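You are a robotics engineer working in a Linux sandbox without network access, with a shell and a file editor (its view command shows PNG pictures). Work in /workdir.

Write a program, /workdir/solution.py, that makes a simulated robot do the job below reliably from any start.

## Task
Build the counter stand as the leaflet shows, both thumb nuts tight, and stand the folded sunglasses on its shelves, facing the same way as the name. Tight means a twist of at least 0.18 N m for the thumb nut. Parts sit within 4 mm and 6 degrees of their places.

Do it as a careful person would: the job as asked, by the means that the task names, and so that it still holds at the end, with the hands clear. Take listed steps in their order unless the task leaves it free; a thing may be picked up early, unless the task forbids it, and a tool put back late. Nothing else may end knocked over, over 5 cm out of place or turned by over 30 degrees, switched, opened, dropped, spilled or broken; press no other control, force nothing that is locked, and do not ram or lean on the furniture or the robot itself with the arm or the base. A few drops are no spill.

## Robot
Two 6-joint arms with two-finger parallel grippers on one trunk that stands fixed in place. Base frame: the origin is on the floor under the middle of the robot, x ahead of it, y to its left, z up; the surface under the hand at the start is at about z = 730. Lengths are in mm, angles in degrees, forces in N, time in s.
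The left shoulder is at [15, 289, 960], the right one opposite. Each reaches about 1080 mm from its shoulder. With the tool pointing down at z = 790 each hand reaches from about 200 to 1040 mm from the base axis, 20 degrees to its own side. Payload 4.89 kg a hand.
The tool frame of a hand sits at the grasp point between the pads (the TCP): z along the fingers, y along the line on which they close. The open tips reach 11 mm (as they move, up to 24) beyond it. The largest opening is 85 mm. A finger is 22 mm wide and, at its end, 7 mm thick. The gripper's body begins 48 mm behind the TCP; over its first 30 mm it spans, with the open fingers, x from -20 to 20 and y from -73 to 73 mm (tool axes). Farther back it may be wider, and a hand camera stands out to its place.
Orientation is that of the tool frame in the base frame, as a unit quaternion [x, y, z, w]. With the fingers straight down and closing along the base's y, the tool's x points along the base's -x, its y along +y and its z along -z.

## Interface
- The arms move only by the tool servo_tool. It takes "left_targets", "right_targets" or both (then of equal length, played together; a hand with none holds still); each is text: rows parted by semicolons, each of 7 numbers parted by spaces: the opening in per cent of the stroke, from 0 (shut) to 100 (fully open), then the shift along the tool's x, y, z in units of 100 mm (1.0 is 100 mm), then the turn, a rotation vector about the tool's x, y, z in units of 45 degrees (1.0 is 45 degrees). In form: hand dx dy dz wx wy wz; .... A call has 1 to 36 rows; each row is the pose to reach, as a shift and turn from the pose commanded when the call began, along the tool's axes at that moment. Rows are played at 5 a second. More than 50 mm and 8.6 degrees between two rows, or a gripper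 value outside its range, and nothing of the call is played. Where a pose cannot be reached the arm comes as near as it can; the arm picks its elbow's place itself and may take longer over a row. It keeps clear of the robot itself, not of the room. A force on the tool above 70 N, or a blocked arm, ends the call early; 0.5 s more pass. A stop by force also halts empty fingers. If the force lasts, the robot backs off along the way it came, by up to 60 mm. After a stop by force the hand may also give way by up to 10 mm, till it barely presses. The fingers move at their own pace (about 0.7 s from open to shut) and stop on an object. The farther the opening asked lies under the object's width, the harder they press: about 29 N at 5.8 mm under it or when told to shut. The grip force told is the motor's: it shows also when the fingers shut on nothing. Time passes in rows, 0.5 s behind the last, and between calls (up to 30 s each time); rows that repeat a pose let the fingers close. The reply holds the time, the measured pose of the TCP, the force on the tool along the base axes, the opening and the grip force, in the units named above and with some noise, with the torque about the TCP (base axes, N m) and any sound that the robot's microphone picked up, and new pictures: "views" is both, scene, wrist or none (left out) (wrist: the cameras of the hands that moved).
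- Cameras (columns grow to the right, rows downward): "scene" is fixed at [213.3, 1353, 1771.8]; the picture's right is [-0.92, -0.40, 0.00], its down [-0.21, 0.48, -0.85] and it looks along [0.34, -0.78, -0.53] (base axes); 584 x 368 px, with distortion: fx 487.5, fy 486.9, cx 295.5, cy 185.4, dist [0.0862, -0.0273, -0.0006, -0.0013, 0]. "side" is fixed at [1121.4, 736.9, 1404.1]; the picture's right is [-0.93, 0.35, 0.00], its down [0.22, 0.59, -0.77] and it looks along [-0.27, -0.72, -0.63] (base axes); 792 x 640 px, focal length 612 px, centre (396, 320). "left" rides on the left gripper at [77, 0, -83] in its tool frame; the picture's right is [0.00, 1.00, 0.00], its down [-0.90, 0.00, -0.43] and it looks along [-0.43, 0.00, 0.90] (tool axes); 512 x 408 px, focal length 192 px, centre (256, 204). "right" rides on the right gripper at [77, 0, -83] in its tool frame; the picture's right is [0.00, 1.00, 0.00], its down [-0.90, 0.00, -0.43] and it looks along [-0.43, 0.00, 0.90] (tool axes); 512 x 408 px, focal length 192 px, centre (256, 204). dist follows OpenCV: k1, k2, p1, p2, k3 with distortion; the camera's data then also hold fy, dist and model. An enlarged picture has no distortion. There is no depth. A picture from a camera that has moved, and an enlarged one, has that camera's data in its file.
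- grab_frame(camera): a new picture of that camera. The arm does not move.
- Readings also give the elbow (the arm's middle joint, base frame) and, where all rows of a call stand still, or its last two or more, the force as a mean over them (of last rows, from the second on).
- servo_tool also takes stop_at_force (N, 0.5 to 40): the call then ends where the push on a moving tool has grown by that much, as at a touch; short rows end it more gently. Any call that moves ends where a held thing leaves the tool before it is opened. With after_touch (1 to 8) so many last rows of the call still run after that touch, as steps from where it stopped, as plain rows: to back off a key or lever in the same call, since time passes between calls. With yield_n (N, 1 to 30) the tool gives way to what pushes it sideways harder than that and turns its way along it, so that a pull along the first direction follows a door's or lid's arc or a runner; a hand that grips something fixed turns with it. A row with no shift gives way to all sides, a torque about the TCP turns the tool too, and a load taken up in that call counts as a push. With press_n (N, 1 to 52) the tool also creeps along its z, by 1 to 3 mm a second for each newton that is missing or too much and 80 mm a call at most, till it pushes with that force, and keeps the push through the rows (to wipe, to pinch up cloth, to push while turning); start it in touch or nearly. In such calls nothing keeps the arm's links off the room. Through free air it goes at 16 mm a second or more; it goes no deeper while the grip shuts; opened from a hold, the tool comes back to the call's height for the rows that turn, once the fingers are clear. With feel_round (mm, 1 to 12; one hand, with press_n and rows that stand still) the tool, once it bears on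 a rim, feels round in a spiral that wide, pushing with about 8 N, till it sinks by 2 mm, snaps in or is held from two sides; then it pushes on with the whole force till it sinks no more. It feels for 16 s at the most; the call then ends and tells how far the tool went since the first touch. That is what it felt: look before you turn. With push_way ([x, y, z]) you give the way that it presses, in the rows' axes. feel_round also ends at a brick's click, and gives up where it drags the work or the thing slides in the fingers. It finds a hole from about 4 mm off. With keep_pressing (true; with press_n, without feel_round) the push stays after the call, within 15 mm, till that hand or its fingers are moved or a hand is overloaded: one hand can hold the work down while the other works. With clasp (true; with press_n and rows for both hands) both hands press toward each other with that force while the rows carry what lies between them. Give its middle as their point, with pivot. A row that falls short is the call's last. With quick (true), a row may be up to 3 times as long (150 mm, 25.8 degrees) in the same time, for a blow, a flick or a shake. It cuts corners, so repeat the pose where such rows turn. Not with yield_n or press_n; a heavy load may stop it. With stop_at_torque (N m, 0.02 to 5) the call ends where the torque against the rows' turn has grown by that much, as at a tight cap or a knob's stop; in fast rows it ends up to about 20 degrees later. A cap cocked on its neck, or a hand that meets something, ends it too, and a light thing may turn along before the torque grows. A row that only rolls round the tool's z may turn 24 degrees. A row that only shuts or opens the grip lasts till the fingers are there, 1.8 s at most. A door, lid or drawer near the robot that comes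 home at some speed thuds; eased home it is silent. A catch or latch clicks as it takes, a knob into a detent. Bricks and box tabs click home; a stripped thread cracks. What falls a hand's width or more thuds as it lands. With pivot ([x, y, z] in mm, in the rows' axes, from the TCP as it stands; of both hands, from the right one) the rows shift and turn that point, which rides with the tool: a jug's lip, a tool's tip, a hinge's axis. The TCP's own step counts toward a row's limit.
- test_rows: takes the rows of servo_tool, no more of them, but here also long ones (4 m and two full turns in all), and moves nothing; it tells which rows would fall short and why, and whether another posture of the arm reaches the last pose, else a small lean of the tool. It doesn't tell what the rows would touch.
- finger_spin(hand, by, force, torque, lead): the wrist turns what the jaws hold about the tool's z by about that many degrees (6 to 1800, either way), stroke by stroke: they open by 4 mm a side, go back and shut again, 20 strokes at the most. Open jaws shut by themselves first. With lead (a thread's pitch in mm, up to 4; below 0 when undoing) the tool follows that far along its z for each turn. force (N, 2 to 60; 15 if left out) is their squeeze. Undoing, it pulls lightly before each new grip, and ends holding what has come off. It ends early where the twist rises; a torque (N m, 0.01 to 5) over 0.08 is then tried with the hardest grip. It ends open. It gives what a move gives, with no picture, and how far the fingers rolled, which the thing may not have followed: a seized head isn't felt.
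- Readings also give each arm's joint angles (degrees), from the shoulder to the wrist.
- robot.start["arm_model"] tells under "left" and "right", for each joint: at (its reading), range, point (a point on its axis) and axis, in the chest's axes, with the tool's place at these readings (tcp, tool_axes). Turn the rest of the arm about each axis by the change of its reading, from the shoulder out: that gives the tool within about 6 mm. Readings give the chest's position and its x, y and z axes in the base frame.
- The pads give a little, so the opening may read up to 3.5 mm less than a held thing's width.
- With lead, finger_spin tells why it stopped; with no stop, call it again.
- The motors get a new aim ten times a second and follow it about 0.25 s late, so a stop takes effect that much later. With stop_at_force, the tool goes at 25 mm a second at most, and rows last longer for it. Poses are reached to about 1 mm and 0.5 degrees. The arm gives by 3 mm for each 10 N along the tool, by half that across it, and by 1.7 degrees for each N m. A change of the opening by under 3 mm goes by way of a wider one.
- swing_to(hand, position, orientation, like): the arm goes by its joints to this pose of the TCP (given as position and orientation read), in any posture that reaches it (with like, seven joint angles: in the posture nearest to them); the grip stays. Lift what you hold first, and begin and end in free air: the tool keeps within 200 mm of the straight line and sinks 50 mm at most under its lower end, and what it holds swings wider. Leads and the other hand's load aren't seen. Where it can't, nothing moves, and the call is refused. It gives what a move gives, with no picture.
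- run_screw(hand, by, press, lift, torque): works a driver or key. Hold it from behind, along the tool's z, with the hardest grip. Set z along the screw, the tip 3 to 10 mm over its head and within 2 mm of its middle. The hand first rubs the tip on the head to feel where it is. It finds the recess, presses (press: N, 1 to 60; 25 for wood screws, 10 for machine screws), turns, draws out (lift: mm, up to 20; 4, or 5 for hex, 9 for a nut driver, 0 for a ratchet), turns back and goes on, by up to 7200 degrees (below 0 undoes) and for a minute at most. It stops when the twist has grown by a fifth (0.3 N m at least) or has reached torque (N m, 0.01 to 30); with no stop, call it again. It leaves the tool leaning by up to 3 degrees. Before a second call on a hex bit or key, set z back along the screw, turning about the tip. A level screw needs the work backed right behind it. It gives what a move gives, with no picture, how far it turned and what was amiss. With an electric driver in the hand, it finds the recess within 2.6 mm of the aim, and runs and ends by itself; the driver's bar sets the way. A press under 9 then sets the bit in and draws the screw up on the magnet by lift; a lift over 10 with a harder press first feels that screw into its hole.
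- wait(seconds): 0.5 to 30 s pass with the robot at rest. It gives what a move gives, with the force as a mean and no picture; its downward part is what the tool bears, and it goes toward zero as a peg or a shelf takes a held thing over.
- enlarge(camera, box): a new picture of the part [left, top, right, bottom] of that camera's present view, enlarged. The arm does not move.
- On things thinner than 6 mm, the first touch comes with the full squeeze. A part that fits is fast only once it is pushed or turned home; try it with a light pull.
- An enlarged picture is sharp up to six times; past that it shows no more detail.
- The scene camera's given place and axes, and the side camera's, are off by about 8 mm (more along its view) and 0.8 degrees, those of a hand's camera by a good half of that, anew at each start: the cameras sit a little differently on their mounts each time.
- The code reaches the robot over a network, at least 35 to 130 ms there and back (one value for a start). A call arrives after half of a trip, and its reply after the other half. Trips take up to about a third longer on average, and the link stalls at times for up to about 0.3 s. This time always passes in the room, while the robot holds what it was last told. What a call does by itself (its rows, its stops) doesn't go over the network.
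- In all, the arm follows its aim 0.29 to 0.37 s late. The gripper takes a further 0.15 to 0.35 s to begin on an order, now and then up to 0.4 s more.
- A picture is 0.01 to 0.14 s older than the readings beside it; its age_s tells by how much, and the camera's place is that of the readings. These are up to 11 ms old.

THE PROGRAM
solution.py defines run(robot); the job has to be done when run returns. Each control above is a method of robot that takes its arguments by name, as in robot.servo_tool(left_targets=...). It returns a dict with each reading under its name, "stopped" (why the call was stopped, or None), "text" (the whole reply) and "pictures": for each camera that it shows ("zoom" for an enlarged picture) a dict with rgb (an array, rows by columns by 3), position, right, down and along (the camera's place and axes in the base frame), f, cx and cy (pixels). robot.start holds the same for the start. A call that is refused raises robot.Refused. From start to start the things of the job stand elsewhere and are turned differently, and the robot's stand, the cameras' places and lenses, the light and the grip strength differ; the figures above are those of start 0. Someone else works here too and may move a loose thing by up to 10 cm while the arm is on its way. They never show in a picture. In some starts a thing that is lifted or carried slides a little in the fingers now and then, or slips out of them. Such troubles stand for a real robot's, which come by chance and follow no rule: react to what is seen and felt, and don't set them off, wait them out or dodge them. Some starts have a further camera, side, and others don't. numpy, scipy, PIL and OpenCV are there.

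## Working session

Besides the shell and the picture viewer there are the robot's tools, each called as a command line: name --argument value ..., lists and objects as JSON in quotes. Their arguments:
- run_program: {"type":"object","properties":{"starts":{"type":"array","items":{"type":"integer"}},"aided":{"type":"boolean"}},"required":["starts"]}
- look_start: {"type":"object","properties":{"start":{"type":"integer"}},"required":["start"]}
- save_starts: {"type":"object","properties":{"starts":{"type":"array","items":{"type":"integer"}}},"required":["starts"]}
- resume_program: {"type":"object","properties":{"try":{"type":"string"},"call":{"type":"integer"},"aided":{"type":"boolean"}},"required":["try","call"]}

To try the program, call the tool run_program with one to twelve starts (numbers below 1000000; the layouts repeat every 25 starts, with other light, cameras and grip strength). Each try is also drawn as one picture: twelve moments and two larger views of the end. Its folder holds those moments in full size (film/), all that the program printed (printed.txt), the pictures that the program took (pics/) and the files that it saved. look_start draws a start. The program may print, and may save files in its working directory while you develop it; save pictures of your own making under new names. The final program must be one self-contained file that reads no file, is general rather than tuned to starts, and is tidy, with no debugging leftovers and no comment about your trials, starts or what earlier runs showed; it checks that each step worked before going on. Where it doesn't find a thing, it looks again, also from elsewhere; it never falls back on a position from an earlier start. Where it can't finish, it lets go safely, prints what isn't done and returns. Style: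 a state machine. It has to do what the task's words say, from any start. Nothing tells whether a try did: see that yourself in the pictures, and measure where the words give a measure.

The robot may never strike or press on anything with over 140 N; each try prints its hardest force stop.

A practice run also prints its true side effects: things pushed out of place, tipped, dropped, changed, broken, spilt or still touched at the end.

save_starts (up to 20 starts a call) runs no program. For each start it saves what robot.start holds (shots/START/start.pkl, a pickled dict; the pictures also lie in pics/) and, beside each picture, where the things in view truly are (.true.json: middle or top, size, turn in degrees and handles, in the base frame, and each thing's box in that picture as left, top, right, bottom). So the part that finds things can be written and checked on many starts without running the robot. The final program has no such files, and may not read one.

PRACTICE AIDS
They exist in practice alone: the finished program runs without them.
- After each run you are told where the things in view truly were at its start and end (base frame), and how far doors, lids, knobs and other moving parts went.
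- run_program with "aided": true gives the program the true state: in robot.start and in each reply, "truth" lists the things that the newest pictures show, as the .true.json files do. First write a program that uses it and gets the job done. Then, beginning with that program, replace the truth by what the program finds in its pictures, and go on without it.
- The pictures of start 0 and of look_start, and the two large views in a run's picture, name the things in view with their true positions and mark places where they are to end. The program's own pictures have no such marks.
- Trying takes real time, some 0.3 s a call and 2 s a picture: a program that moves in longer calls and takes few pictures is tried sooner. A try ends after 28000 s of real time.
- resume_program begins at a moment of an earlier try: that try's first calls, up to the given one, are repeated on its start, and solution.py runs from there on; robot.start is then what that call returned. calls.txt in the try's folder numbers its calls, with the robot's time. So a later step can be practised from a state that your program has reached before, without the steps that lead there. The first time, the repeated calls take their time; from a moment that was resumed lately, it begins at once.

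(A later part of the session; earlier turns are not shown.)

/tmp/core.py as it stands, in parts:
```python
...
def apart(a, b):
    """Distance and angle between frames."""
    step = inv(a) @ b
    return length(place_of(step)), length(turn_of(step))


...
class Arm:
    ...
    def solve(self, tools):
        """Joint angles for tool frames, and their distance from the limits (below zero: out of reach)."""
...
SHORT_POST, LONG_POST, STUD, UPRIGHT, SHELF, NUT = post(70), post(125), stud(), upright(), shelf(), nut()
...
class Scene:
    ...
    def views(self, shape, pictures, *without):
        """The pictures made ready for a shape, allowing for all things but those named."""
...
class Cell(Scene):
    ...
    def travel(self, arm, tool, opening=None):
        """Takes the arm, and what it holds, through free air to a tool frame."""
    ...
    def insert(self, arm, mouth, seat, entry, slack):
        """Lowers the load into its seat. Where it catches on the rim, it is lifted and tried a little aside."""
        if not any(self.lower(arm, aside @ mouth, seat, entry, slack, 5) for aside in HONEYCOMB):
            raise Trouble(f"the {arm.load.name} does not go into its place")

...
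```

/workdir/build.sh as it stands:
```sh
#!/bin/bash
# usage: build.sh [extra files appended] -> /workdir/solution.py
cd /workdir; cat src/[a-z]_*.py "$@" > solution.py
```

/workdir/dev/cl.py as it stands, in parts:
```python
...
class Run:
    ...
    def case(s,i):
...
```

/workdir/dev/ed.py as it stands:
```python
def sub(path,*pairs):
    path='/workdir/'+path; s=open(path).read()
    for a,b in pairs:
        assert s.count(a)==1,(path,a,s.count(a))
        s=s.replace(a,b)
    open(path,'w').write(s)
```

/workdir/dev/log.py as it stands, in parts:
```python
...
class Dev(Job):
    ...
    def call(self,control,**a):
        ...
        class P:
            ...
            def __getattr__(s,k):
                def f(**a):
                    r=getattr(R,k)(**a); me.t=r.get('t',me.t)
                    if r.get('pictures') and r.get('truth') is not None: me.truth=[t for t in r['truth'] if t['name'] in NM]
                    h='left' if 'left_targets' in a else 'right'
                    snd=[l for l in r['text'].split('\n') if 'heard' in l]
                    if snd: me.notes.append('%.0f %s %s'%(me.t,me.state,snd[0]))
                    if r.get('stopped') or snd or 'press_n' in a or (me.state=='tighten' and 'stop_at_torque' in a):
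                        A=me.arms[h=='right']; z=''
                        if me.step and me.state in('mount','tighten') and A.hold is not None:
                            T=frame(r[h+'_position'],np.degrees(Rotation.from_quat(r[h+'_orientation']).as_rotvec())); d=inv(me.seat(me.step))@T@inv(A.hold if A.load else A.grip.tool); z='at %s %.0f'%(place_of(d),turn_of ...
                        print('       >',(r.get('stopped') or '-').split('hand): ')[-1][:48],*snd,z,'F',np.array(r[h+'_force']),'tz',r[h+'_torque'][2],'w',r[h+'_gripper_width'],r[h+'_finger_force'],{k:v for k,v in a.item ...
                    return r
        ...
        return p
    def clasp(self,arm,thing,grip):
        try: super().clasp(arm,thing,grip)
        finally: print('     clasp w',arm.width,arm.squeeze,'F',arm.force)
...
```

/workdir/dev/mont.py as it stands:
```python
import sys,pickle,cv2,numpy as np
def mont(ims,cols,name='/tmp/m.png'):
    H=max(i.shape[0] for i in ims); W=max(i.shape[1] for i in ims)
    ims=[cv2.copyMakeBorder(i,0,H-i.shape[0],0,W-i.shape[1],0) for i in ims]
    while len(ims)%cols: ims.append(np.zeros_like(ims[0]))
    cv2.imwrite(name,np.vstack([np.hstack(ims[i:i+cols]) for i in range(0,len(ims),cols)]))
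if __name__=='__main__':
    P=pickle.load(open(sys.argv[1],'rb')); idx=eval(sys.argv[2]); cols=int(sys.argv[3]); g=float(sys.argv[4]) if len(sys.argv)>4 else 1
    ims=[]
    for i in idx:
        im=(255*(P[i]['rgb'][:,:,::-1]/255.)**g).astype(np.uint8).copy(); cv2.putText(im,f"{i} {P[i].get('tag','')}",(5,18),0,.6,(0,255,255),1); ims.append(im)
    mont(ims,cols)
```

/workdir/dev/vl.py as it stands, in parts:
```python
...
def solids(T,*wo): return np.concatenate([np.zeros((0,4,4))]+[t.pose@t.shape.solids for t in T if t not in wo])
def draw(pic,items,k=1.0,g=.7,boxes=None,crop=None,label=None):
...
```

```bash
cd /workdir; python - <<'E'
import sys; sys.path.insert(0,'dev')
from ed import sub
sub('dev/log.py',("r=getattr(R,k)(**a); me.t=r.get('t',me.t)","r=getattr(R,k)(**a); me.t=r.get('t',me.t)\n                    if k=='servo_tool': me.last=r['text']"),
("    def clasp(self","    def travel(self,arm,tool,opening=None):\n        try: super().travel(arm,tool,opening)\n        except Trouble as e:\n            if 'arrive' in str(e): print('     ARRIVE',apart(arm.tool,tool),arm.joints,arm.solve(tool)[0],[l for l in self.last.split('\\n') if not l.startswith(('left_','right_','chest'))])\n            raise\n    def clasp(self"))
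E
./build.sh dev/log.py
```

```text
(no output)
```

run_program --starts '[4,11,14,24]' --aided true

```text
start 4: the program ran to its end; ended at 1822 s after 992 calls; force stops 0; side effects: none; picture: runs/016_start4/film.png
truly, at the start (base frame, mm): concrete foot middle [882.0, -177.0, 748.0], turned -2.0 degrees; short maple post middle [767.0, 251.0, 787.0], turned -98.0 degrees; small shelf middle [783.0, -370.0, 740.0], turned -82.0 degrees; sample sunglasses middle [631.0, -112.0, 752.0], turned -88.0 degrees; long maple post middle [754.0, 162.0, 814.0], turned -98.0 degrees; small shelf middle [944.0, -425.0, 740.0], turned -109.0 degrees; sample sunglasses middle [683.0, -198.0, 751.0], turned -89.0 degrees; grooved upright middle [841.0, 241.0, 825.0], turned -98.0 degrees; grooved upright middle [829.0, 151.0, 825.0], turned 82.0 degrees; mirror panel middle [913.0, 185.0, 801.0], turned -98.0 degrees; name board middle [1100.0, -356.0, 746.0], turned 126.0 degrees; thumb nut middle [707.0, -498.0, 738.0], turned -26.0 degrees; thumb nut middle [663.0, -327.0, 738.0], turned -103.0 degrees; white sample sunglasses left temple middle [692.0, -194.0, 756.0], turned to 88.0 degrees (shut 88.0, open 0.0); white sample sunglasses right temple middle [698.0, -202.0, 756.0], turned to 87.6 degrees (shut 88.0, open 0.0); orange sample sunglasses right temple middle [646.0, -115.0, 757.0], turned to 87.6 degrees (shut 88.0, open 0.0)
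truly, at the end (base frame, mm): concrete foot middle [882.0, -177.0, 748.0], turned -2.0 degrees; short maple post middle [794.0, -181.0, 789.0], turned -92.0 degrees; small shelf middle [793.0, -203.0, 818.0], turned -2.0 degrees; sample sunglasses middle [792.0, -224.0, 835.0], turned -2.0 degrees; long maple post middle [970.0, -188.0, 816.0], turned -92.0 degrees; small shelf middle [969.0, -210.0, 873.0], turned -3.0 degrees; sample sunglasses middle [970.0, -230.0, 889.0], turned -2.0 degrees; grooved upright middle [822.0, -127.0, 827.0], turned -2.0 degrees; grooved upright middle [946.0, -131.0, 827.0], turned 178.0 degrees; mirror panel middle [885.0, -130.0, 831.0], turned -2.0 degrees; name board middle [884.0, -130.0, 920.0], turned -2.0 degrees; thumb nut middle [794.0, -182.0, 836.0], turned 50.0 degrees; thumb nut middle [970.0, -190.0, 891.0], turned -92.0 degrees
truly, parts that move: white sample sunglasses left temple turns from 88 (shut) to 0 (open) degrees: 88 at the start, 88 to 88 on the way, 88 at the end; white sample sunglasses right temple turns from 88 (shut) to 0 (open) degrees: 87.6 at the start, 87.5 to 87.9 on the way, 87.6 at the end; orange sample sunglasses right temple turns from 88 (shut) to 0 (open) degrees: 87.6 at the start, 87.6 to 87.9 on the way, 87.6 at the end; orange sample sunglasses left temple turns from 88 (shut) to 0 (open) degrees: 88 at the start, 88 to 88 on the way, 88 at the end
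.6] yaw -0 tilt 0
     #156 measure orange glasses q0.77 a0.49 s1.69 shift [-0.8  0.4  0.1] [ 1.9  0.  -0.2] | true [ 0.5 -1.3 -0.6] yaw 0 tilt 2
     #157 measure white glasses q0.72 a0.40 s1.50 shift [-0.2 -0.2  0.2] [ 0.  -0.2  0.5] | true [-0.   0.1 -2.4] yaw -0 tilt 1
The stand is built and the sunglasses stand on it.
                                                                                                                                                                                                                                                                                                                                                                                                                                                                                                                                                                                                                                                                                                                                                                                                                                                                                                                                                                                                                                                                                                                                                                                                                                                                                                                                                                                                                                                                                                                                                                                                                                                                                                                                                                                                                                                                                                                                                                                                                                                                                
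t=1822 done 12/12 rss 212 cpu 217
555 take: the nut is no longer between the fingers
555 recover nut
754 take: the nut slipped out of the hand
754 recover nut
759 search nut

start 11: the program ran to its end; ended at 1271 s after 677 calls; force stops 0; side effects: none; picture: runs/016_start11/film.png
truly, at the start (base frame, mm): concrete foot middle [812.0, -32.0, 748.0], turned -83.0 degrees; short maple post middle [687.0, 379.0, 787.0], turned -105.0 degrees; small shelf middle [849.0, -434.0, 740.0], turned 8.0 degrees; sample sunglasses middle [646.0, 100.0, 752.0], turned -93.0 degrees; long maple post middle [664.0, 292.0, 814.0], turned -105.0 degrees; small shelf middle [1049.0, -76.0, 740.0], turned -138.0 degrees; sample sunglasses middle [692.0, -139.0, 751.0], turned -100.0 degrees; grooved upright middle [760.0, 361.0, 825.0], turned -105.0 degrees; grooved upright middle [737.0, 273.0, 825.0], turned 75.0 degrees; mirror panel middle [824.0, 297.0, 801.0], turned -105.0 degrees; name board middle [984.0, -288.0, 746.0], turned 8.0 degrees; thumb nut middle [630.0, -72.0, 738.0], turned -176.0 degrees; thumb nut middle [642.0, -304.0, 738.0], turned 52.0 degrees; white sample sunglasses right temple middle [706.0, -145.0, 756.0], turned to 87.6 degrees (shut 88.0, open 0.0); white sample sunglasses left temple middle [702.0, -137.0, 756.0], turned to 88.0 degrees (shut 88.0, open 0.0); orange sample sunglasses left temple middle [655.0, 103.0, 757.0], turned to 88.0 degrees (shut 88.0, open 0.0)
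truly, at the end (base frame, mm): concrete foot middle [812.0, -32.0, 748.0], turned -83.0 degrees; short maple post middle [794.0, 55.0, 789.0], turned -83.0 degrees; small shelf middle [773.0, 52.0, 818.0], turned -83.0 degrees; sample sunglasses middle [754.0, 48.0, 835.0], turned -83.0 degrees; long maple post middle [814.0, -120.0, 816.0], turned -83.0 degrees; small shelf middle [792.0, -122.0, 873.0], turned -84.0 degrees; sample sunglasses middle [771.0, -125.0, 889.0], turned -82.0 degrees; grooved upright middle [852.0, 35.0, 827.0], turned -83.0 degrees; grooved upright middle [866.0, -88.0, 827.0], turned 97.0 degrees; mirror panel middle [858.0, -26.0, 831.0], turned 97.0 degrees; name board middle [858.0, -26.0, 920.0], turned -83.0 degrees; thumb nut middle [793.0, 54.0, 836.0], turned 20.0 degrees; thumb nut middle [812.0, -120.0, 891.0], turned 93.0 degrees
truly, parts that move: white sample sunglasses right temple turns from 88 (shut) to 0 (open) degrees: 87.6 at the start, 87.6 to 88 on the way, 87.6 at the end; white sample sunglasses left temple turns from 88 (shut) to 0 (open) degrees: 88 at the start, 88 to 88 on the way, 88 at the end; orange sample sunglasses left temple turns from 88 (shut) to 0 (open) degrees: 88 at the start, 88 to 88 on the way, 88 at the end; orange sample sunglasses right temple turns from 88 (shut) to 0 (open) degrees: 87.6 at the start, 87.6 to 88 on the way, 87.6 at the end
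0. ] | true [ 1.4  1.1 -0.4] yaw -179 tilt 0
     #130 measure board q0.91 a0.65 s1.78 shift [-0.  -0.2  0.1] [-0.8 -0.2  0. ] | true [-0.9  0.1 -0.2] yaw 0 tilt 0
     #131 measure orange glasses q0.80 a0.45 s1.29 shift [1.3 0.3 0.1] [1.3 1.  0.2] | true [-0.5  1.3  0.3] yaw -0 tilt 2
     #132 measure white glasses q0.78 a0.47 s1.59 shift [-0.2  0.1  0.2] [ 0.5 -0.1  0. ] | true [-0.6 -0.1 -1.6] yaw 0 tilt 1
The stand is built and the sunglasses stand on it.
                                                                                                                                                                                                                                                                                                                                                                                                                                                                                                                                                                                                                                                                                                                                                                                                                                                                                                                                                                                                                                                                                                                                                                                                                                                                                                                                                                                                                                                                                                                                                                                                                                                                                                                                                                                                                                                                                                                                                                                                               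                                                                 
t=1271 done 12/12 rss 208 cpu 177

start 14: the program ran to its end; ended at 1355 s after 666 calls; force stops 0; side effects: none; picture: runs/016_start14/film.png
truly, at the start (base frame, mm): concrete foot middle [836.0, -34.0, 748.0], turned 80.0 degrees; short maple post middle [762.0, 294.0, 787.0], turned -73.0 degrees; small shelf middle [778.0, -378.0, 740.0], turned -107.0 degrees; sample sunglasses middle [664.0, 87.0, 752.0], turned -80.0 degrees; long maple post middle [788.0, 207.0, 814.0], turned -73.0 degrees; small shelf middle [1021.0, -56.0, 740.0], turned -60.0 degrees; sample sunglasses middle [706.0, -146.0, 751.0], turned -85.0 degrees; grooved upright middle [834.0, 315.0, 825.0], turned -73.0 degrees; grooved upright middle [860.0, 229.0, 825.0], turned 107.0 degrees; mirror panel middle [922.0, 294.0, 801.0], turned -73.0 degrees; name board middle [1032.0, -299.0, 746.0], turned -85.0 degrees; thumb nut middle [682.0, -440.0, 738.0], turned -27.0 degrees; thumb nut middle [916.0, -264.0, 738.0], turned 154.0 degrees; white sample sunglasses left temple middle [715.0, -141.0, 756.0], turned to 88.0 degrees (shut 88.0, open 0.0); white sample sunglasses right temple middle [721.0, -149.0, 756.0], turned to 87.6 degrees (shut 88.0, open 0.0); orange sample sunglasses left temple middle [672.0, 92.0, 757.0], turned to 88.0 degrees (shut 88.0, open 0.0)
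truly, at the end (base frame, mm): concrete foot middle [836.0, -34.0, 748.0], turned 80.0 degrees; short maple post middle [827.0, -122.0, 789.0], turned -100.0 degrees; small shelf middle [849.0, -126.0, 818.0], turned 80.0 degrees; sample sunglasses middle [869.0, -130.0, 835.0], turned 81.0 degrees; long maple post middle [860.0, 51.0, 816.0], turned -100.0 degrees; small shelf middle [882.0, 47.0, 873.0], turned 79.0 degrees; sample sunglasses middle [901.0, 43.0, 889.0], turned 80.0 degrees; grooved upright middle [778.0, -86.0, 827.0], turned 80.0 degrees; grooved upright middle [800.0, 36.0, 827.0], turned -100.0 degrees; mirror panel middle [789.0, -26.0, 831.0], turned -100.0 degrees; name board middle [789.0, -25.0, 920.0], turned 80.0 degrees; thumb nut middle [862.0, 51.0, 891.0], turned 154.0 degrees; thumb nut middle [829.0, -122.0, 836.0], turned -21.0 degrees
truly, parts that move: white sample sunglasses left temple turns from 88 (shut) to 0 (open) degrees: 88 at the start, 88 to 88 on the way, 88 at the end; white sample sunglasses right temple turns from 88 (shut) to 0 (open) degrees: 87.6 at the start, 87.6 to 88 on the way, 87.6 at the end; orange sample sunglasses left temple turns from 88 (shut) to 0 (open) degrees: 88 at the start, 88 to 88 on the way, 88 at the end; orange sample sunglasses right temple turns from 88 (shut) to 0 (open) degrees: 87.6 at the start, 87.6 to 87.9 on the way, 87.6 at the end
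 s1.60 shift [-0.2  0.3  0.3] [ 1.1  0.2 -0.1] | true [0.2 1.6 0.1] yaw -0 tilt 0
     #137 measure orange glasses q0.80 a0.54 s1.62 shift [-0.4 -0.4  0.2] [-0.7 -0.3  0.4] | true [0.4 1.1 0.7] yaw 0 tilt 2
     #138 measure white glasses q0.79 a0.48 s1.66 shift [-0.8 -0.5 -0.9] [-0.2  0.6 -0.1] | true [-0.3 -0.1 -0.4] yaw 0 tilt 1
The stand is built and the sunglasses stand on it.
                                                                                                                                                                                                                                                                                                                                                                                                                                                                                                                                                                                                                                                                                                                                                                                                                                                                                                                                                                                                                                                                                                                                                                                                                                                                                                                                                                                                                                                                                                                                                                                                                                                                                                                                                                                                                                                                                                                                                                                                                                                                                
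t=1354 done 12/12 rss 205 cpu 217
385 mount: the shelf slipped out of the hand
385 recover shelf
391 search shelf

start 24: the program ran to its end; ended at 304 s after 153 calls; force stops 0; side effects: none; picture: runs/016_start24/film.png
truly, at the start (base frame, mm): concrete foot middle [811.0, -22.0, 748.0], turned -82.0 degrees; short maple post middle [802.0, 349.0, 787.0], turned -101.0 degrees; small shelf middle [786.0, -334.0, 740.0], turned -101.0 degrees; sample sunglasses middle [683.0, 18.0, 752.0], turned -94.0 degrees; long maple post middle [784.0, 261.0, 814.0], turned -101.0 degrees; small shelf middle [923.0, -363.0, 740.0], turned -77.0 degrees; sample sunglasses middle [678.0, -158.0, 751.0], turned -92.0 degrees; grooved upright middle [875.0, 335.0, 825.0], turned -101.0 degrees; grooved upright middle [858.0, 246.0, 825.0], turned 79.0 degrees; mirror panel middle [944.0, 275.0, 801.0], turned -101.0 degrees; name board middle [1099.0, -254.0, 746.0], turned 78.0 degrees; thumb nut middle [633.0, 2.0, 738.0], turned 44.0 degrees; thumb nut middle [648.0, -479.0, 738.0], turned -93.0 degrees; white sample sunglasses right temple middle [692.0, -162.0, 756.0], turned to 87.6 degrees (shut 88.0, open 0.0); white sample sunglasses left temple middle [687.0, -154.0, 756.0], turned to 88.0 degrees (shut 88.0, open 0.0); orange sample sunglasses right temple middle [697.0, 14.0, 757.0], turned to 87.6 degrees (shut 88.0, open 0.0)
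truly, at the end (base frame, mm): concrete foot middle [811.0, -22.0, 748.0], turned -82.0 degrees; short maple post middle [792.0, 65.0, 789.0], turned -82.0 degrees; small shelf middle [786.0, -334.0, 740.0], turned -101.0 degrees; sample sunglasses middle [683.0, 18.0, 752.0], turned -94.0 degrees; long maple post middle [816.0, -109.0, 816.0], turned -83.0 degrees; small shelf middle [771.0, 62.0, 817.0], turned -82.0 degrees; sample sunglasses middle [678.0, -158.0, 751.0], turned -92.0 degrees; grooved upright middle [875.0, 335.0, 825.0], turned -101.0 degrees; grooved upright middle [858.0, 246.0, 825.0], turned 79.0 degrees; mirror panel middle [944.0, 275.0, 801.0], turned -101.0 degrees; name board middle [1099.0, -254.0, 746.0], turned 78.0 degrees; thumb nut middle [633.0, 2.0, 738.0], turned 44.0 degrees; thumb nut middle [648.0, -479.0, 738.0], turned -93.0 degrees
truly, parts that move: white sample sunglasses right temple turns from 88 (shut) to 0 (open) degrees: 87.6 at the start, 87.6 to 87.6 on the way, 87.6 at the end; white sample sunglasses left temple turns from 88 (shut) to 0 (open) degrees: 88 at the start, 88 to 88 on the way, 88 at the end; orange sample sunglasses right temple turns from 88 (shut) to 0 (open) degrees: 87.6 at the start, 87.6 to 87.6 on the way, 87.6 at the end; orange sample sunglasses left temple turns from 88 (shut) to 0 (open) degrees: 88 at the start, 88 to 88 on the way, 88 at the end
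1 -0.  -0.2] | true [-0.5  0.1  0.6] yaw 0 tilt 0
     #49 measure short post q0.91 a0.83 s0.56 shift [-0.1  0.1 -0.1] [-0.   0.1  0.4] | true [-0.2 -0.3  0.1] yaw 0 tilt 0
 288 RELEASE shelf
     #50 measure shelf q0.87 a0.85 s2.01 shift [ 0.5 -1.6 -0.8] [2.5 0.4 0.1] | true [0.2 0.1 0.3] yaw 0 tilt 3
 297 GIVE_UP shelf
 297 RECOVER shelf
Not done: shelf, nut, nut, upright, upright, mirror, board, orange glasses, white glasses
                                                                                                                                                                                                                                                                                                                                                                                                                                                                                                                                                                                                                                                                                                                                                                                                                                                                                                                                                                                                                                                                                                                                                                                                                                                                                                                                                                                                                                                                                                                                                                                                                                                                                                                                                                                                                                                                                                                                                                                                                                                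                                
t=304 done 3/12 rss 203 cpu 77
297 give_up shelf
297 recover shelf
```

```bash
cd /workdir; grep -v '^\.$' runs/016_start24/printed.txt | cut -c1-220 | sed -n '1,200p' | grep -v '^ *$' | tail -75
```

```text
   0 SURVEY 
     #2 find easel q0.58 a0.77 s2.48 at [1044.5  279.1  730. ] up [0. 0. 1.] 
     calibrated True | true [ 2.  -1.2  0.6] yaw 0 tilt 0
     #6 find block q0.64 a0.47 s3.76 at [861.1 292.3 730. ] up [0. 0. 1.] | true [ 2.9 -1.3  0. ] yaw 0 tilt 0
     #17 find orange glasses q0.83 a0.61 s1.78 at [682.1  18.6 730. ] up [0. 0. 1.] | true [ 0.9 -0.6  0.5] yaw -0 tilt 0
     #18 find nut q0.94 a0.86 s2.27 at [ 646.2 -479.1  730. ] up [0. 0. 1.] | true [1.8 0.1 0. ] yaw 84 tilt 0
     #19 find nut q0.95 a0.85 s2.39 at [631.4   3.  730. ] up [0. 0. 1.] | true [ 1.6 -1.   0. ] yaw 166 tilt 0
     #20 find board q0.95 a0.88 s3.11 at [1096.  -253.1  730. ] up [0. 0. 1.] | true [ 3.  -0.9  0. ] yaw -180 tilt 0
     #21 find shelf q0.75 a0.71 s4.41 at [ 941.2 -356.9  730. ] up [0. 0. 1.] | true [ 2.3 -1.3  0. ] yaw -0 tilt 0
     #22 find shelf q0.48 a0.29 s3.53 at [1347.1  -84.6  730. ] up [0. 0. 1.] | true [-403.1 -278.5    0. ] yaw 13 tilt 0
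     #23 find white glasses q0.81 a0.68 s1.75 at [ 677.  -157.2  730. ] up [0. 0. 1.] | true [ 1.  -0.8 -0.5] yaw 0 tilt 0
     cam [[2.51, -3.07, -7.21, 0.51, 0.36, -0.02, -0.23, 0.12, -0.35], [-0.2, 5.8, -6.51, 0.22, -0.01, -0.17, 0.29, -0.15, 0.39]] foot [array([809. , -20.8, 729.4])] 15
  36 ALIGN_CAMERAS 
     calibrated True | true [ 0.4 -0.9 -0.4] yaw 0 tilt 0
     cam [[2.61, -3.51, -7.1, 0.28, 0.27, -0.08, -0.21, 0.51, -0.24], [-0.35, 5.29, -6.38, -0.08, 0.06, -0.2, 0.21, -0.51, 0.21]] foot [array([810.6, -21.1, 730.4])] 15
     plan short post left seat 0.0 spot (0, 0, 56) w 18 skew 0 lean 0 cpu 0
 132 APPROACH short post
     #33 measure short post q0.97 a0.87 s0.62 shift [0.2 1.5 0.9] [-0.4  0.1  0. ] | true [ 0.5 -0.8 -0.4] yaw 0 tilt 0
 144 TAKE short post
     #34 measure short post q0.94 a0.84 s0.63 shift [ 0.2 -0.  -0.5] [ 0.  -0.   0.2] | true [ 0.6 -0.7  0.1] yaw 0 tilt 0
     clasp w 18.0 39.5 F [ 0.3  0.1 -0.3]
     plan short post left seat 0.0 spot (0, 0, 56) w 18 skew 0 lean 0 cpu 0
 156 MOUNT short post
     #35 measure short post q0.89 a0.75 s1.59 shift [ 0.3  0.1 -0.1] [ 0.2 -0.4  0.1] | true [ 0.5  0.2 -0.4] yaw -0 tilt 0
     #36 measure short post q0.89 a0.76 s1.59 shift [ 0.3  0.1 -0.1] [ 0.2 -0.4  0.1] | true [ 0.5  0.2 -0.4] yaw -0 tilt 0
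     #37 measure foot q0.96 a0.91 s0.51 shift [0.1 0.  0.4] [ 0. -0.  0.] | true [ 0.3 -0.8 -0.7] yaw 0 tilt 0
       > the force on the tool changed by as much as was  at [ 0.7 -0.5  0.2] 0 F [ 0.6 -0.5 -0.9] tz -0.01 w 18.0 40.5 {'stop_at_force': 5}
 180 RELEASE short post
     #38 measure short post q0.96 a0.82 s1.25 shift [ 0.4 -0.3  0.4] [-0.1 -0.  -0. ] | true [ 0.1  0.  -0.3] yaw 0 tilt 0
     plan long post left seat 0.1 spot (0, 0, 111) w 18 skew 0 lean 15 cpu 0
 191 APPROACH long post
     #39 measure long post q0.94 a0.84 s0.67 shift [0.3 1.2 0.3] [-0.3 -0.   0.2] | true [ 0.3 -0.6 -0.3] yaw 0 tilt 0
 195 TAKE long post
     #40 measure long post q0.99 a0.74 s0.71 shift [ 0.3  0.5 -0. ] [-0.1 -0.   0.2] | true [-0.2 -0.2 -0.3] yaw -0 tilt 0
     clasp w 17.9 40.0 F [0.3 1.3 0. ]
     plan long post left seat 0.0 spot (0, 0, 111) w 18 skew 0 lean 15 cpu 0
 207 MOUNT long post
     #41 measure long post q0.91 a0.83 s1.57 shift [-0.5 -0.1  0.2] [-0.6 -0.5 -0.1] | true [-0.3 -0.1  0.1] yaw -0 tilt 1
     #42 measure long post q0.91 a0.83 s1.56 shift [-0.5 -0.1  0.2] [-0.5 -0.5 -0.1] | true [-0.3 -0.1  0.1] yaw -0 tilt 1
     #43 measure foot q0.96 a0.81 s1.44 shift [ 0.1  0.1 -0. ] [-0. -0. -0.] | true [ 0.3 -0.9 -0.3] yaw 0 tilt 0
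       > the force on the tool changed by as much as was  at [ 0.  -0.4 -0.3] -0 F [0.7 0.1 0. ] tz -0.03 w 17.9 39.5 {'stop_at_force': 5}
 231 RELEASE long post
     #44 measure long post q0.95 a0.87 s1.41 shift [-0.4  0.   0.1] [0.1 0.1 0.5] | true [-0.1 -0.2 -0.4] yaw -1 tilt 0
     plan shelf right seat 0.2 spot (0, 0, 14) w 24 skew 0 lean 0 cpu 1
 242 APPROACH shelf
     #45 measure shelf q0.89 a0.87 s1.09 shift [ 2.6 -0.8  0. ] [0.  0.  0.1] | true [-0.3 -0.5  0. ] yaw -0 tilt 0
 254 TAKE shelf
     #46 measure shelf q0.87 a0.81 s1.10 shift [-0.1 -0.   0. ] [0. 0. 0.] | true [-0.2 -0.5  0. ] yaw -0 tilt 0
     clasp w 24.0 39.4 F [-0.1  0.7  0.2]
     plan shelf right seat 0.2 spot (0, 0, 14) w 24 skew 0 lean 0 cpu 0
 266 MOUNT shelf
     #47 measure shelf q0.87 a0.81 s1.78 shift [ 0.1 -0.1  0.6] [ 0.2 -0.  -0.2] | true [-0.5  0.1  0.6] yaw 0 tilt 0
     #48 measure shelf q0.86 a0.81 s1.78 shift [ 0.1 -0.1  0.6] [ 0.1 -0.  -0.2] | true [-0.5  0.1  0.6] yaw 0 tilt 0
     #49 measure short post q0.91 a0.83 s0.56 shift [-0.1  0.1 -0.1] [-0.   0.1  0.4] | true [-0.2 -0.3  0.1] yaw 0 tilt 0
 288 RELEASE shelf
     #50 measure shelf q0.87 a0.85 s2.01 shift [ 0.5 -1.6 -0.8] [2.5 0.4 0.1] | true [0.2 0.1 0.3] yaw 0 tilt 3
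 297 GIVE_UP shelf
 297 RECOVER shelf
Not done: shelf, nut, nut, upright, upright, mirror, board, orange glasses, white glasses
t=304 done 3/12 rss 203 cpu 77
297 give_up shelf
297 recover shelf
```

```bash
cd /workdir/dev; cat cl.py; cat sv2.py; cat pz.py; python cl.py 016_start24 '[22]' 8 4 1
```

```text
from vl import *
ALL=dict(SHAPES,stud=STUD,pads=PADS)
NEWCAMS=pickle.load(open('/workdir/dev/newcams.pkl','rb'))
class Run:
    def __init__(s,run):
        s.C,s.raw=pickle.load(open(f'/workdir/runs/{run}/cases.pkl','rb')); s.arms={n:A(n) for n in('left','right')}; s.cache={}; s.name=run
    def pic(s,n):
        if n not in s.cache:
            if len(s.cache)>40: s.cache.clear()
            s.cache[n]=pic_of(s.raw[n],s.arms); s.cache[n].truth=s.raw[n]['truth']
        return s.cache[n]
    def case(s,i):
        c=s.C[i]; S=Scene(); S.table_outline=c['outline']; S.things=[Thing(n,p) for n,p,w in c['things']]
        for n,(e,t) in c['cams'].items(): s.arms[n].errors,s.arms[n].table_tone=np.r_[e,0,0,0][:9],t
        if s.name in NEWCAMS and c['state'] not in('survey','align_cameras'):
            for n,a in s.arms.items(): a.errors=np.r_[NEWCAMS[s.name][n],0,0,0][:9]
        wo=[t for t,(n,p,w) in zip(S.things,c['things']) if w]
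        held=c['state'] in('mount','hand_over','put_down','put_back') and 'guess' in c and c['guess'][2][4]>=5
        for a in s.arms.values(): a.load=wo[0] if held else None
        g=Guess(ALL[c['shape']],*c['guess']) if 'guess' in c else None
        return S,g,[s.pic(n) for n in c['pics']],wo
NM2=dict(NM,**{'sample sunglasses':'glasses'})
def vs(name,pose,P):
    shape=ALL[name]; n=name.split()[-1] if 'glasses' in name else name; c=[t for p in P for t in p.truth if NM2[t['name']]==n]
    if not c: return None
    mid=carry(pose,(shape.middle*(1,n!='glasses',1))[None])[0]; t=min(c[::-1],key=lambda t:round(length(t['centre']-mid),1))
    return np.r_[t['centre']-mid,(t['yaw']-np.degrees(np.arctan2(pose[1,0],pose[0,0]))+180)%360-180,t['tilt']]
def show(run,idx,k=.8,cols=3,tint=False,crop=None):
    R=Run(run) if isinstance(run,str) else run; ims=[]
    for i in idx:
        S,g,P,wo=R.case(i); c=R.C[i]; sh=ALL[c['shape']]
        for p in P[:4]:
            ims.append(draw(p,[(sh,c['fit']['pose'])]+([(sh,g.pose,(0,0,255))] if g and 0 else []),k,boxes=S.solids(*wo),label='#%d %s'%(i,p.arm.name),crop=crop))
            if tint: ims.append(cv2.resize(cv2.cvtColor((p.tint(sh.colour)*255).astype(np.uint8),cv2.COLOR_GRAY2BGR),None,fx=k,fy=k))
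    mont(ims,cols)
if __name__=='__main__': show(sys.argv[1],eval(sys.argv[2]),*map(eval,sys.argv[3:]))
"""replay the survey from a run's pics"""
from pz import *
import multiprocessing as mp, resource
def one(run):
    Z_,arms=zooms(run); S=Scene(); t0=time.time(); n=int(run.split('start')[1]); W=things(n%25)
    for d,a in zip(Z_,arms.values()): S.find_pads(Picture(d,a,np.zeros((0,4,4))))
    P=[]
    for k,d in enumerate(Z_[2:10]):
        p=Picture(d,arms['left' if k%8<4 else 'right'],np.zeros((0,4,4))); p.screens=p.tool@gripper_boxes(STROKE)[:-3]; P.append(p)
    del Z_
    S.find_table(P); S.discover('easel',P); sp=''.join('-' if S.spot_foot(p) is None else 'F' for p in P); ok=S.calibrate(P)
    for name in SHAPES: S.discover(name,P)
    errs=[]
    for t in S.things:
        c=[apart(t.pose,w.pose) for w in W if w.name==t.name]
        if c: errs.append((min(c)[0],t.name))
    return '%s %s %s things %d worst %.1f %s lacking %s %.0fs rss %d'%(run,sp,ok,len(S.things),*max(errs),[n for n in SHAPES if S.lacking(n)],time.time()-t0,resource.getrusage(0).ru_maxrss/1024)
if __name__=='__main__':
    runs=sorted(p.split('/')[-1] for pat in sys.argv[1].split(',') for p in glob.glob('/workdir/runs/'+pat))
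    for r in mp.Pool(2).imap(one,runs): print(r,flush=True)
"""pictures of a run without cases.pkl"""
from cl import *
import json
def zooms(run,arms=None):
    arms=arms or {n:A(n) for n in('left','right')}; out=[]
    for f in sorted(glob.glob(f'/workdir/runs/{run}/pics/*zoom*.png')):
        d=json.load(open(f[:-4]+'.json')); d['rgb']=cv2.imread(f)[:,:,::-1].copy(); out.append(d)
    return out,arms
def survey_pics(run,n=8):
    Z_,arms=zooms(run); P=[]
    for k,d in enumerate(Z_[2:2+n]):
        p=Picture(d,arms['left' if k%8<4 else 'right'],np.zeros((0,4,4))); p.screens=p.tool@gripper_boxes(STROKE)[:-3]; P.append(p)
    return P,arms
if __name__=='__main__':
    ims=[]
    for run in sys.argv[1:]:
        P,arms=survey_pics(run); S=Scene(); S.find_table(P)
        for p in [P[i] for i in (2,3,6)]:
            ims+=[p.rgb[:,:,::-1].copy(),cv2.cvtColor((p.tint('pit')*255).astype(np.uint8),cv2.COLOR_GRAY2BGR)]
    mont(ims,4)
import 2.4
```

View /tmp/m.png

```bash
cd /workdir/dev; cat vl.py; cat > /tmp/q.py <<'E'
import sys; sys.path.insert(0,'/workdir/dev')
from cl import *
R=Run('016_start24'); S,g,P,wo=R.case(22); c=R.C[22]
ims=[]
V=S.views(SHELF,P)
for p,v in list(zip(P,V))[4:]:
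    ims.append(draw(p,[(SHELF,c['fit']['pose'])],.9,boxes=S.solids(),label=p.arm.name))
    ims.append(cv2.resize(cv2.cvtColor((np.clip(v.gain*.5+.5,0,1)*255).astype(np.uint8),cv2.COLOR_GRAY2BGR),None,fx=.9,fy=.9))
mont(ims,4)
print(S.table_outline[:,0].tolist())
print([v.likely.sum() for v in V])
E
python /tmp/q.py
```

```text
from off import *
import types
from mont import mont
SHAPE=SHAPES
class A:
    def __init__(s,n): s.name=n; s.errors=np.zeros(9); s.load=None; s.landmarks=[]; s.table_tone=np.zeros(3,np.float32)
def pic_of(p,arms):
    m=p['mount']; return Picture(dict(rgb=cv2.imdecode(p['png'],1),position=m[:3,3],right=m[:3,0],down=m[:3,1],along=m[:3,2],f=p['focal'],cx=p['centre'][0]+.5,cy=p['centre'][1]+.5),arms[p['arm']],p['screens'])
def load(run):
    C=pickle.load(open(f'/workdir/runs/{run}/cases.pkl','rb')); arms={n:A(n) for n in('left','right')}
    for c in C:
        c['P']=[pic_of(p,arms) for p in c['pics']]; c['T']=[Thing(n,T) for n,T in c['things']]
    return C,arms
def solids(T,*wo): return np.concatenate([np.zeros((0,4,4))]+[t.pose@t.shape.solids for t in T if t not in wo])
def draw(pic,items,k=1.0,g=.7,boxes=None,crop=None,label=None):
    im=cv2.resize((255*(pic.rgb[:,:,::-1]/255.)**g).astype(np.uint8),None,fx=k,fy=k,interpolation=cv2.INTER_CUBIC)
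    for shape,pose,*col in items:
        w=showing(shape.edges,place_of(inv(pose)@pic.camera)); P=carry(pose,shape.edges[:,0])
        hid=hidden(place_of(pic.camera),P,np.concatenate([pose@shape.solids]+([pic.screens,boxes] if boxes is not None else [])))
        for u,ww in zip(((pic.project(P)+.5)*k-.5)[~hid],w[~hid]):
            if ww>0 and abs(u).max()<5000: cv2.circle(im,tuple(np.round(u*16).astype(int)),10,col[0] if col else ((0,255,0) if ww>.7 else (255,255,0)),-1,cv2.LINE_AA,4)
    if crop:
        u=pic.project(carry(items[0][1],items[0][0].corners))*k; lo=np.clip(u.min(0)-crop,0,None).astype(int); hi=(u.max(0)+crop).astype(int); im=im[lo[1]:hi[1],lo[0]:hi[0]].copy()
    if label: cv2.putText(im,label,(3,14),0,.5,(0,255,255),1)
    return im
import os
def cal(run):
    C,arms=load(run); T=C[0]['T']; foot=[t for t in T if t.name=='foot'][0]
    f=f'/tmp/cal_{run}.pkl'
    for n,a in arms.items():
        P=[p for p in C[0]['P'] if p.arm is a]; v=[]
        for p in P:
            u=p.project(np.array([(x,y,730) for x in range(640,1000,10) for y in range(-500,400,10)],float)); u=u[p.within(u)]
            v.append(sample(p.tone,u[None])[0])
        v=np.concatenate(v); a.table_tone=(np.median(v-v[:,1:2],0)+np.median(v[:,1])).astype(np.float32)
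    if not os.path.exists(f):
        g=Guess(FOOT,foot.pose,foot.pose,np.array([10,10,1,.05,.05,3.]))
        r=g.polish(C[1]['P']+C[0]['P'],solids(T,foot),np.zeros(6),(12,12,8,8,5,3,2,1.5,1,1),list(arms.values()))
        pickle.dump((r.pose,{n:a.camera_error for n,a in arms.items()}),open(f,'wb'))
    pose,E=pickle.load(open(f,'rb'))
    for n,a in arms.items(): a.camera_error=E[n]
    for c in C:
        for t in c['T']:
            if t.name=='foot': t.pose=pose
    return C,arms
def rect(pic,pose,axes,rng,k=5,g=.7):
    # rectified view on a plane of the part: origin o, axes a,b
    o,a,b=axes; U,V=np.meshgrid(np.arange(rng[0],rng[1],1/k),np.arange(rng[3],rng[2],-1/k))
    im=sample(pic.rgb,pic.project(carry(pose,np.array(o)+U[...,None]*a+V[...,None]*b)))
    im=(255*(im[:,:,::-1]/255.)**g).astype(np.uint8).copy()
    for u in range(int(np.ceil(rng[0]/10))*10,rng[1],10):
        for v in range(int(np.ceil(rng[2]/10))*10,rng[3],10): cv2.circle(im,(int((u-rng[0])*k),int((rng[3]-v)*k)),2 if u==0 or v==0 else 1,(0,255,0),-1)
    return im
def old(s):
    P,T=pickle.load(open(f'/workdir/runs/009_start{s}/survey.pkl','rb')); arms={n:A(n) for n in('left','right')}
    return [Picture(p,arms[p['hand']],np.zeros((0,4,4))) for p in P],from_truth(T)
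def err(T,name,pose):
    c=[t for t in T if t.name==name]
    if not c: return '?'
    t=min(c,key=lambda t:length(place_of(t.pose)-place_of(pose))); d=inv(t.pose)@pose; return '%5.1f %5.1f %4.1f|%6.1f'%(*place_of(d),turn_of(d)[2])
def fs(f): return 'q%.2f a%.2f s%.1f n%d'%(f.quality,f.agreement,f.sight,f.support)
import 2.3
[[1410.0, 25.0], [1290.0, 560.0], [1265.0, 565.0], [935.0, 565.0], [610.0, 560.0], [600.0, 65.0], [600.0, -660.0], [770.0, -665.0], [1285.0, -665.0], [1395.0, -85.0], [1410.0, -5.0]]
[np.int64(64), np.int64(929), np.int64(325), np.int64(4460), np.int64(4013), np.int64(5041), np.int64(4036), np.int64(4910)]
```

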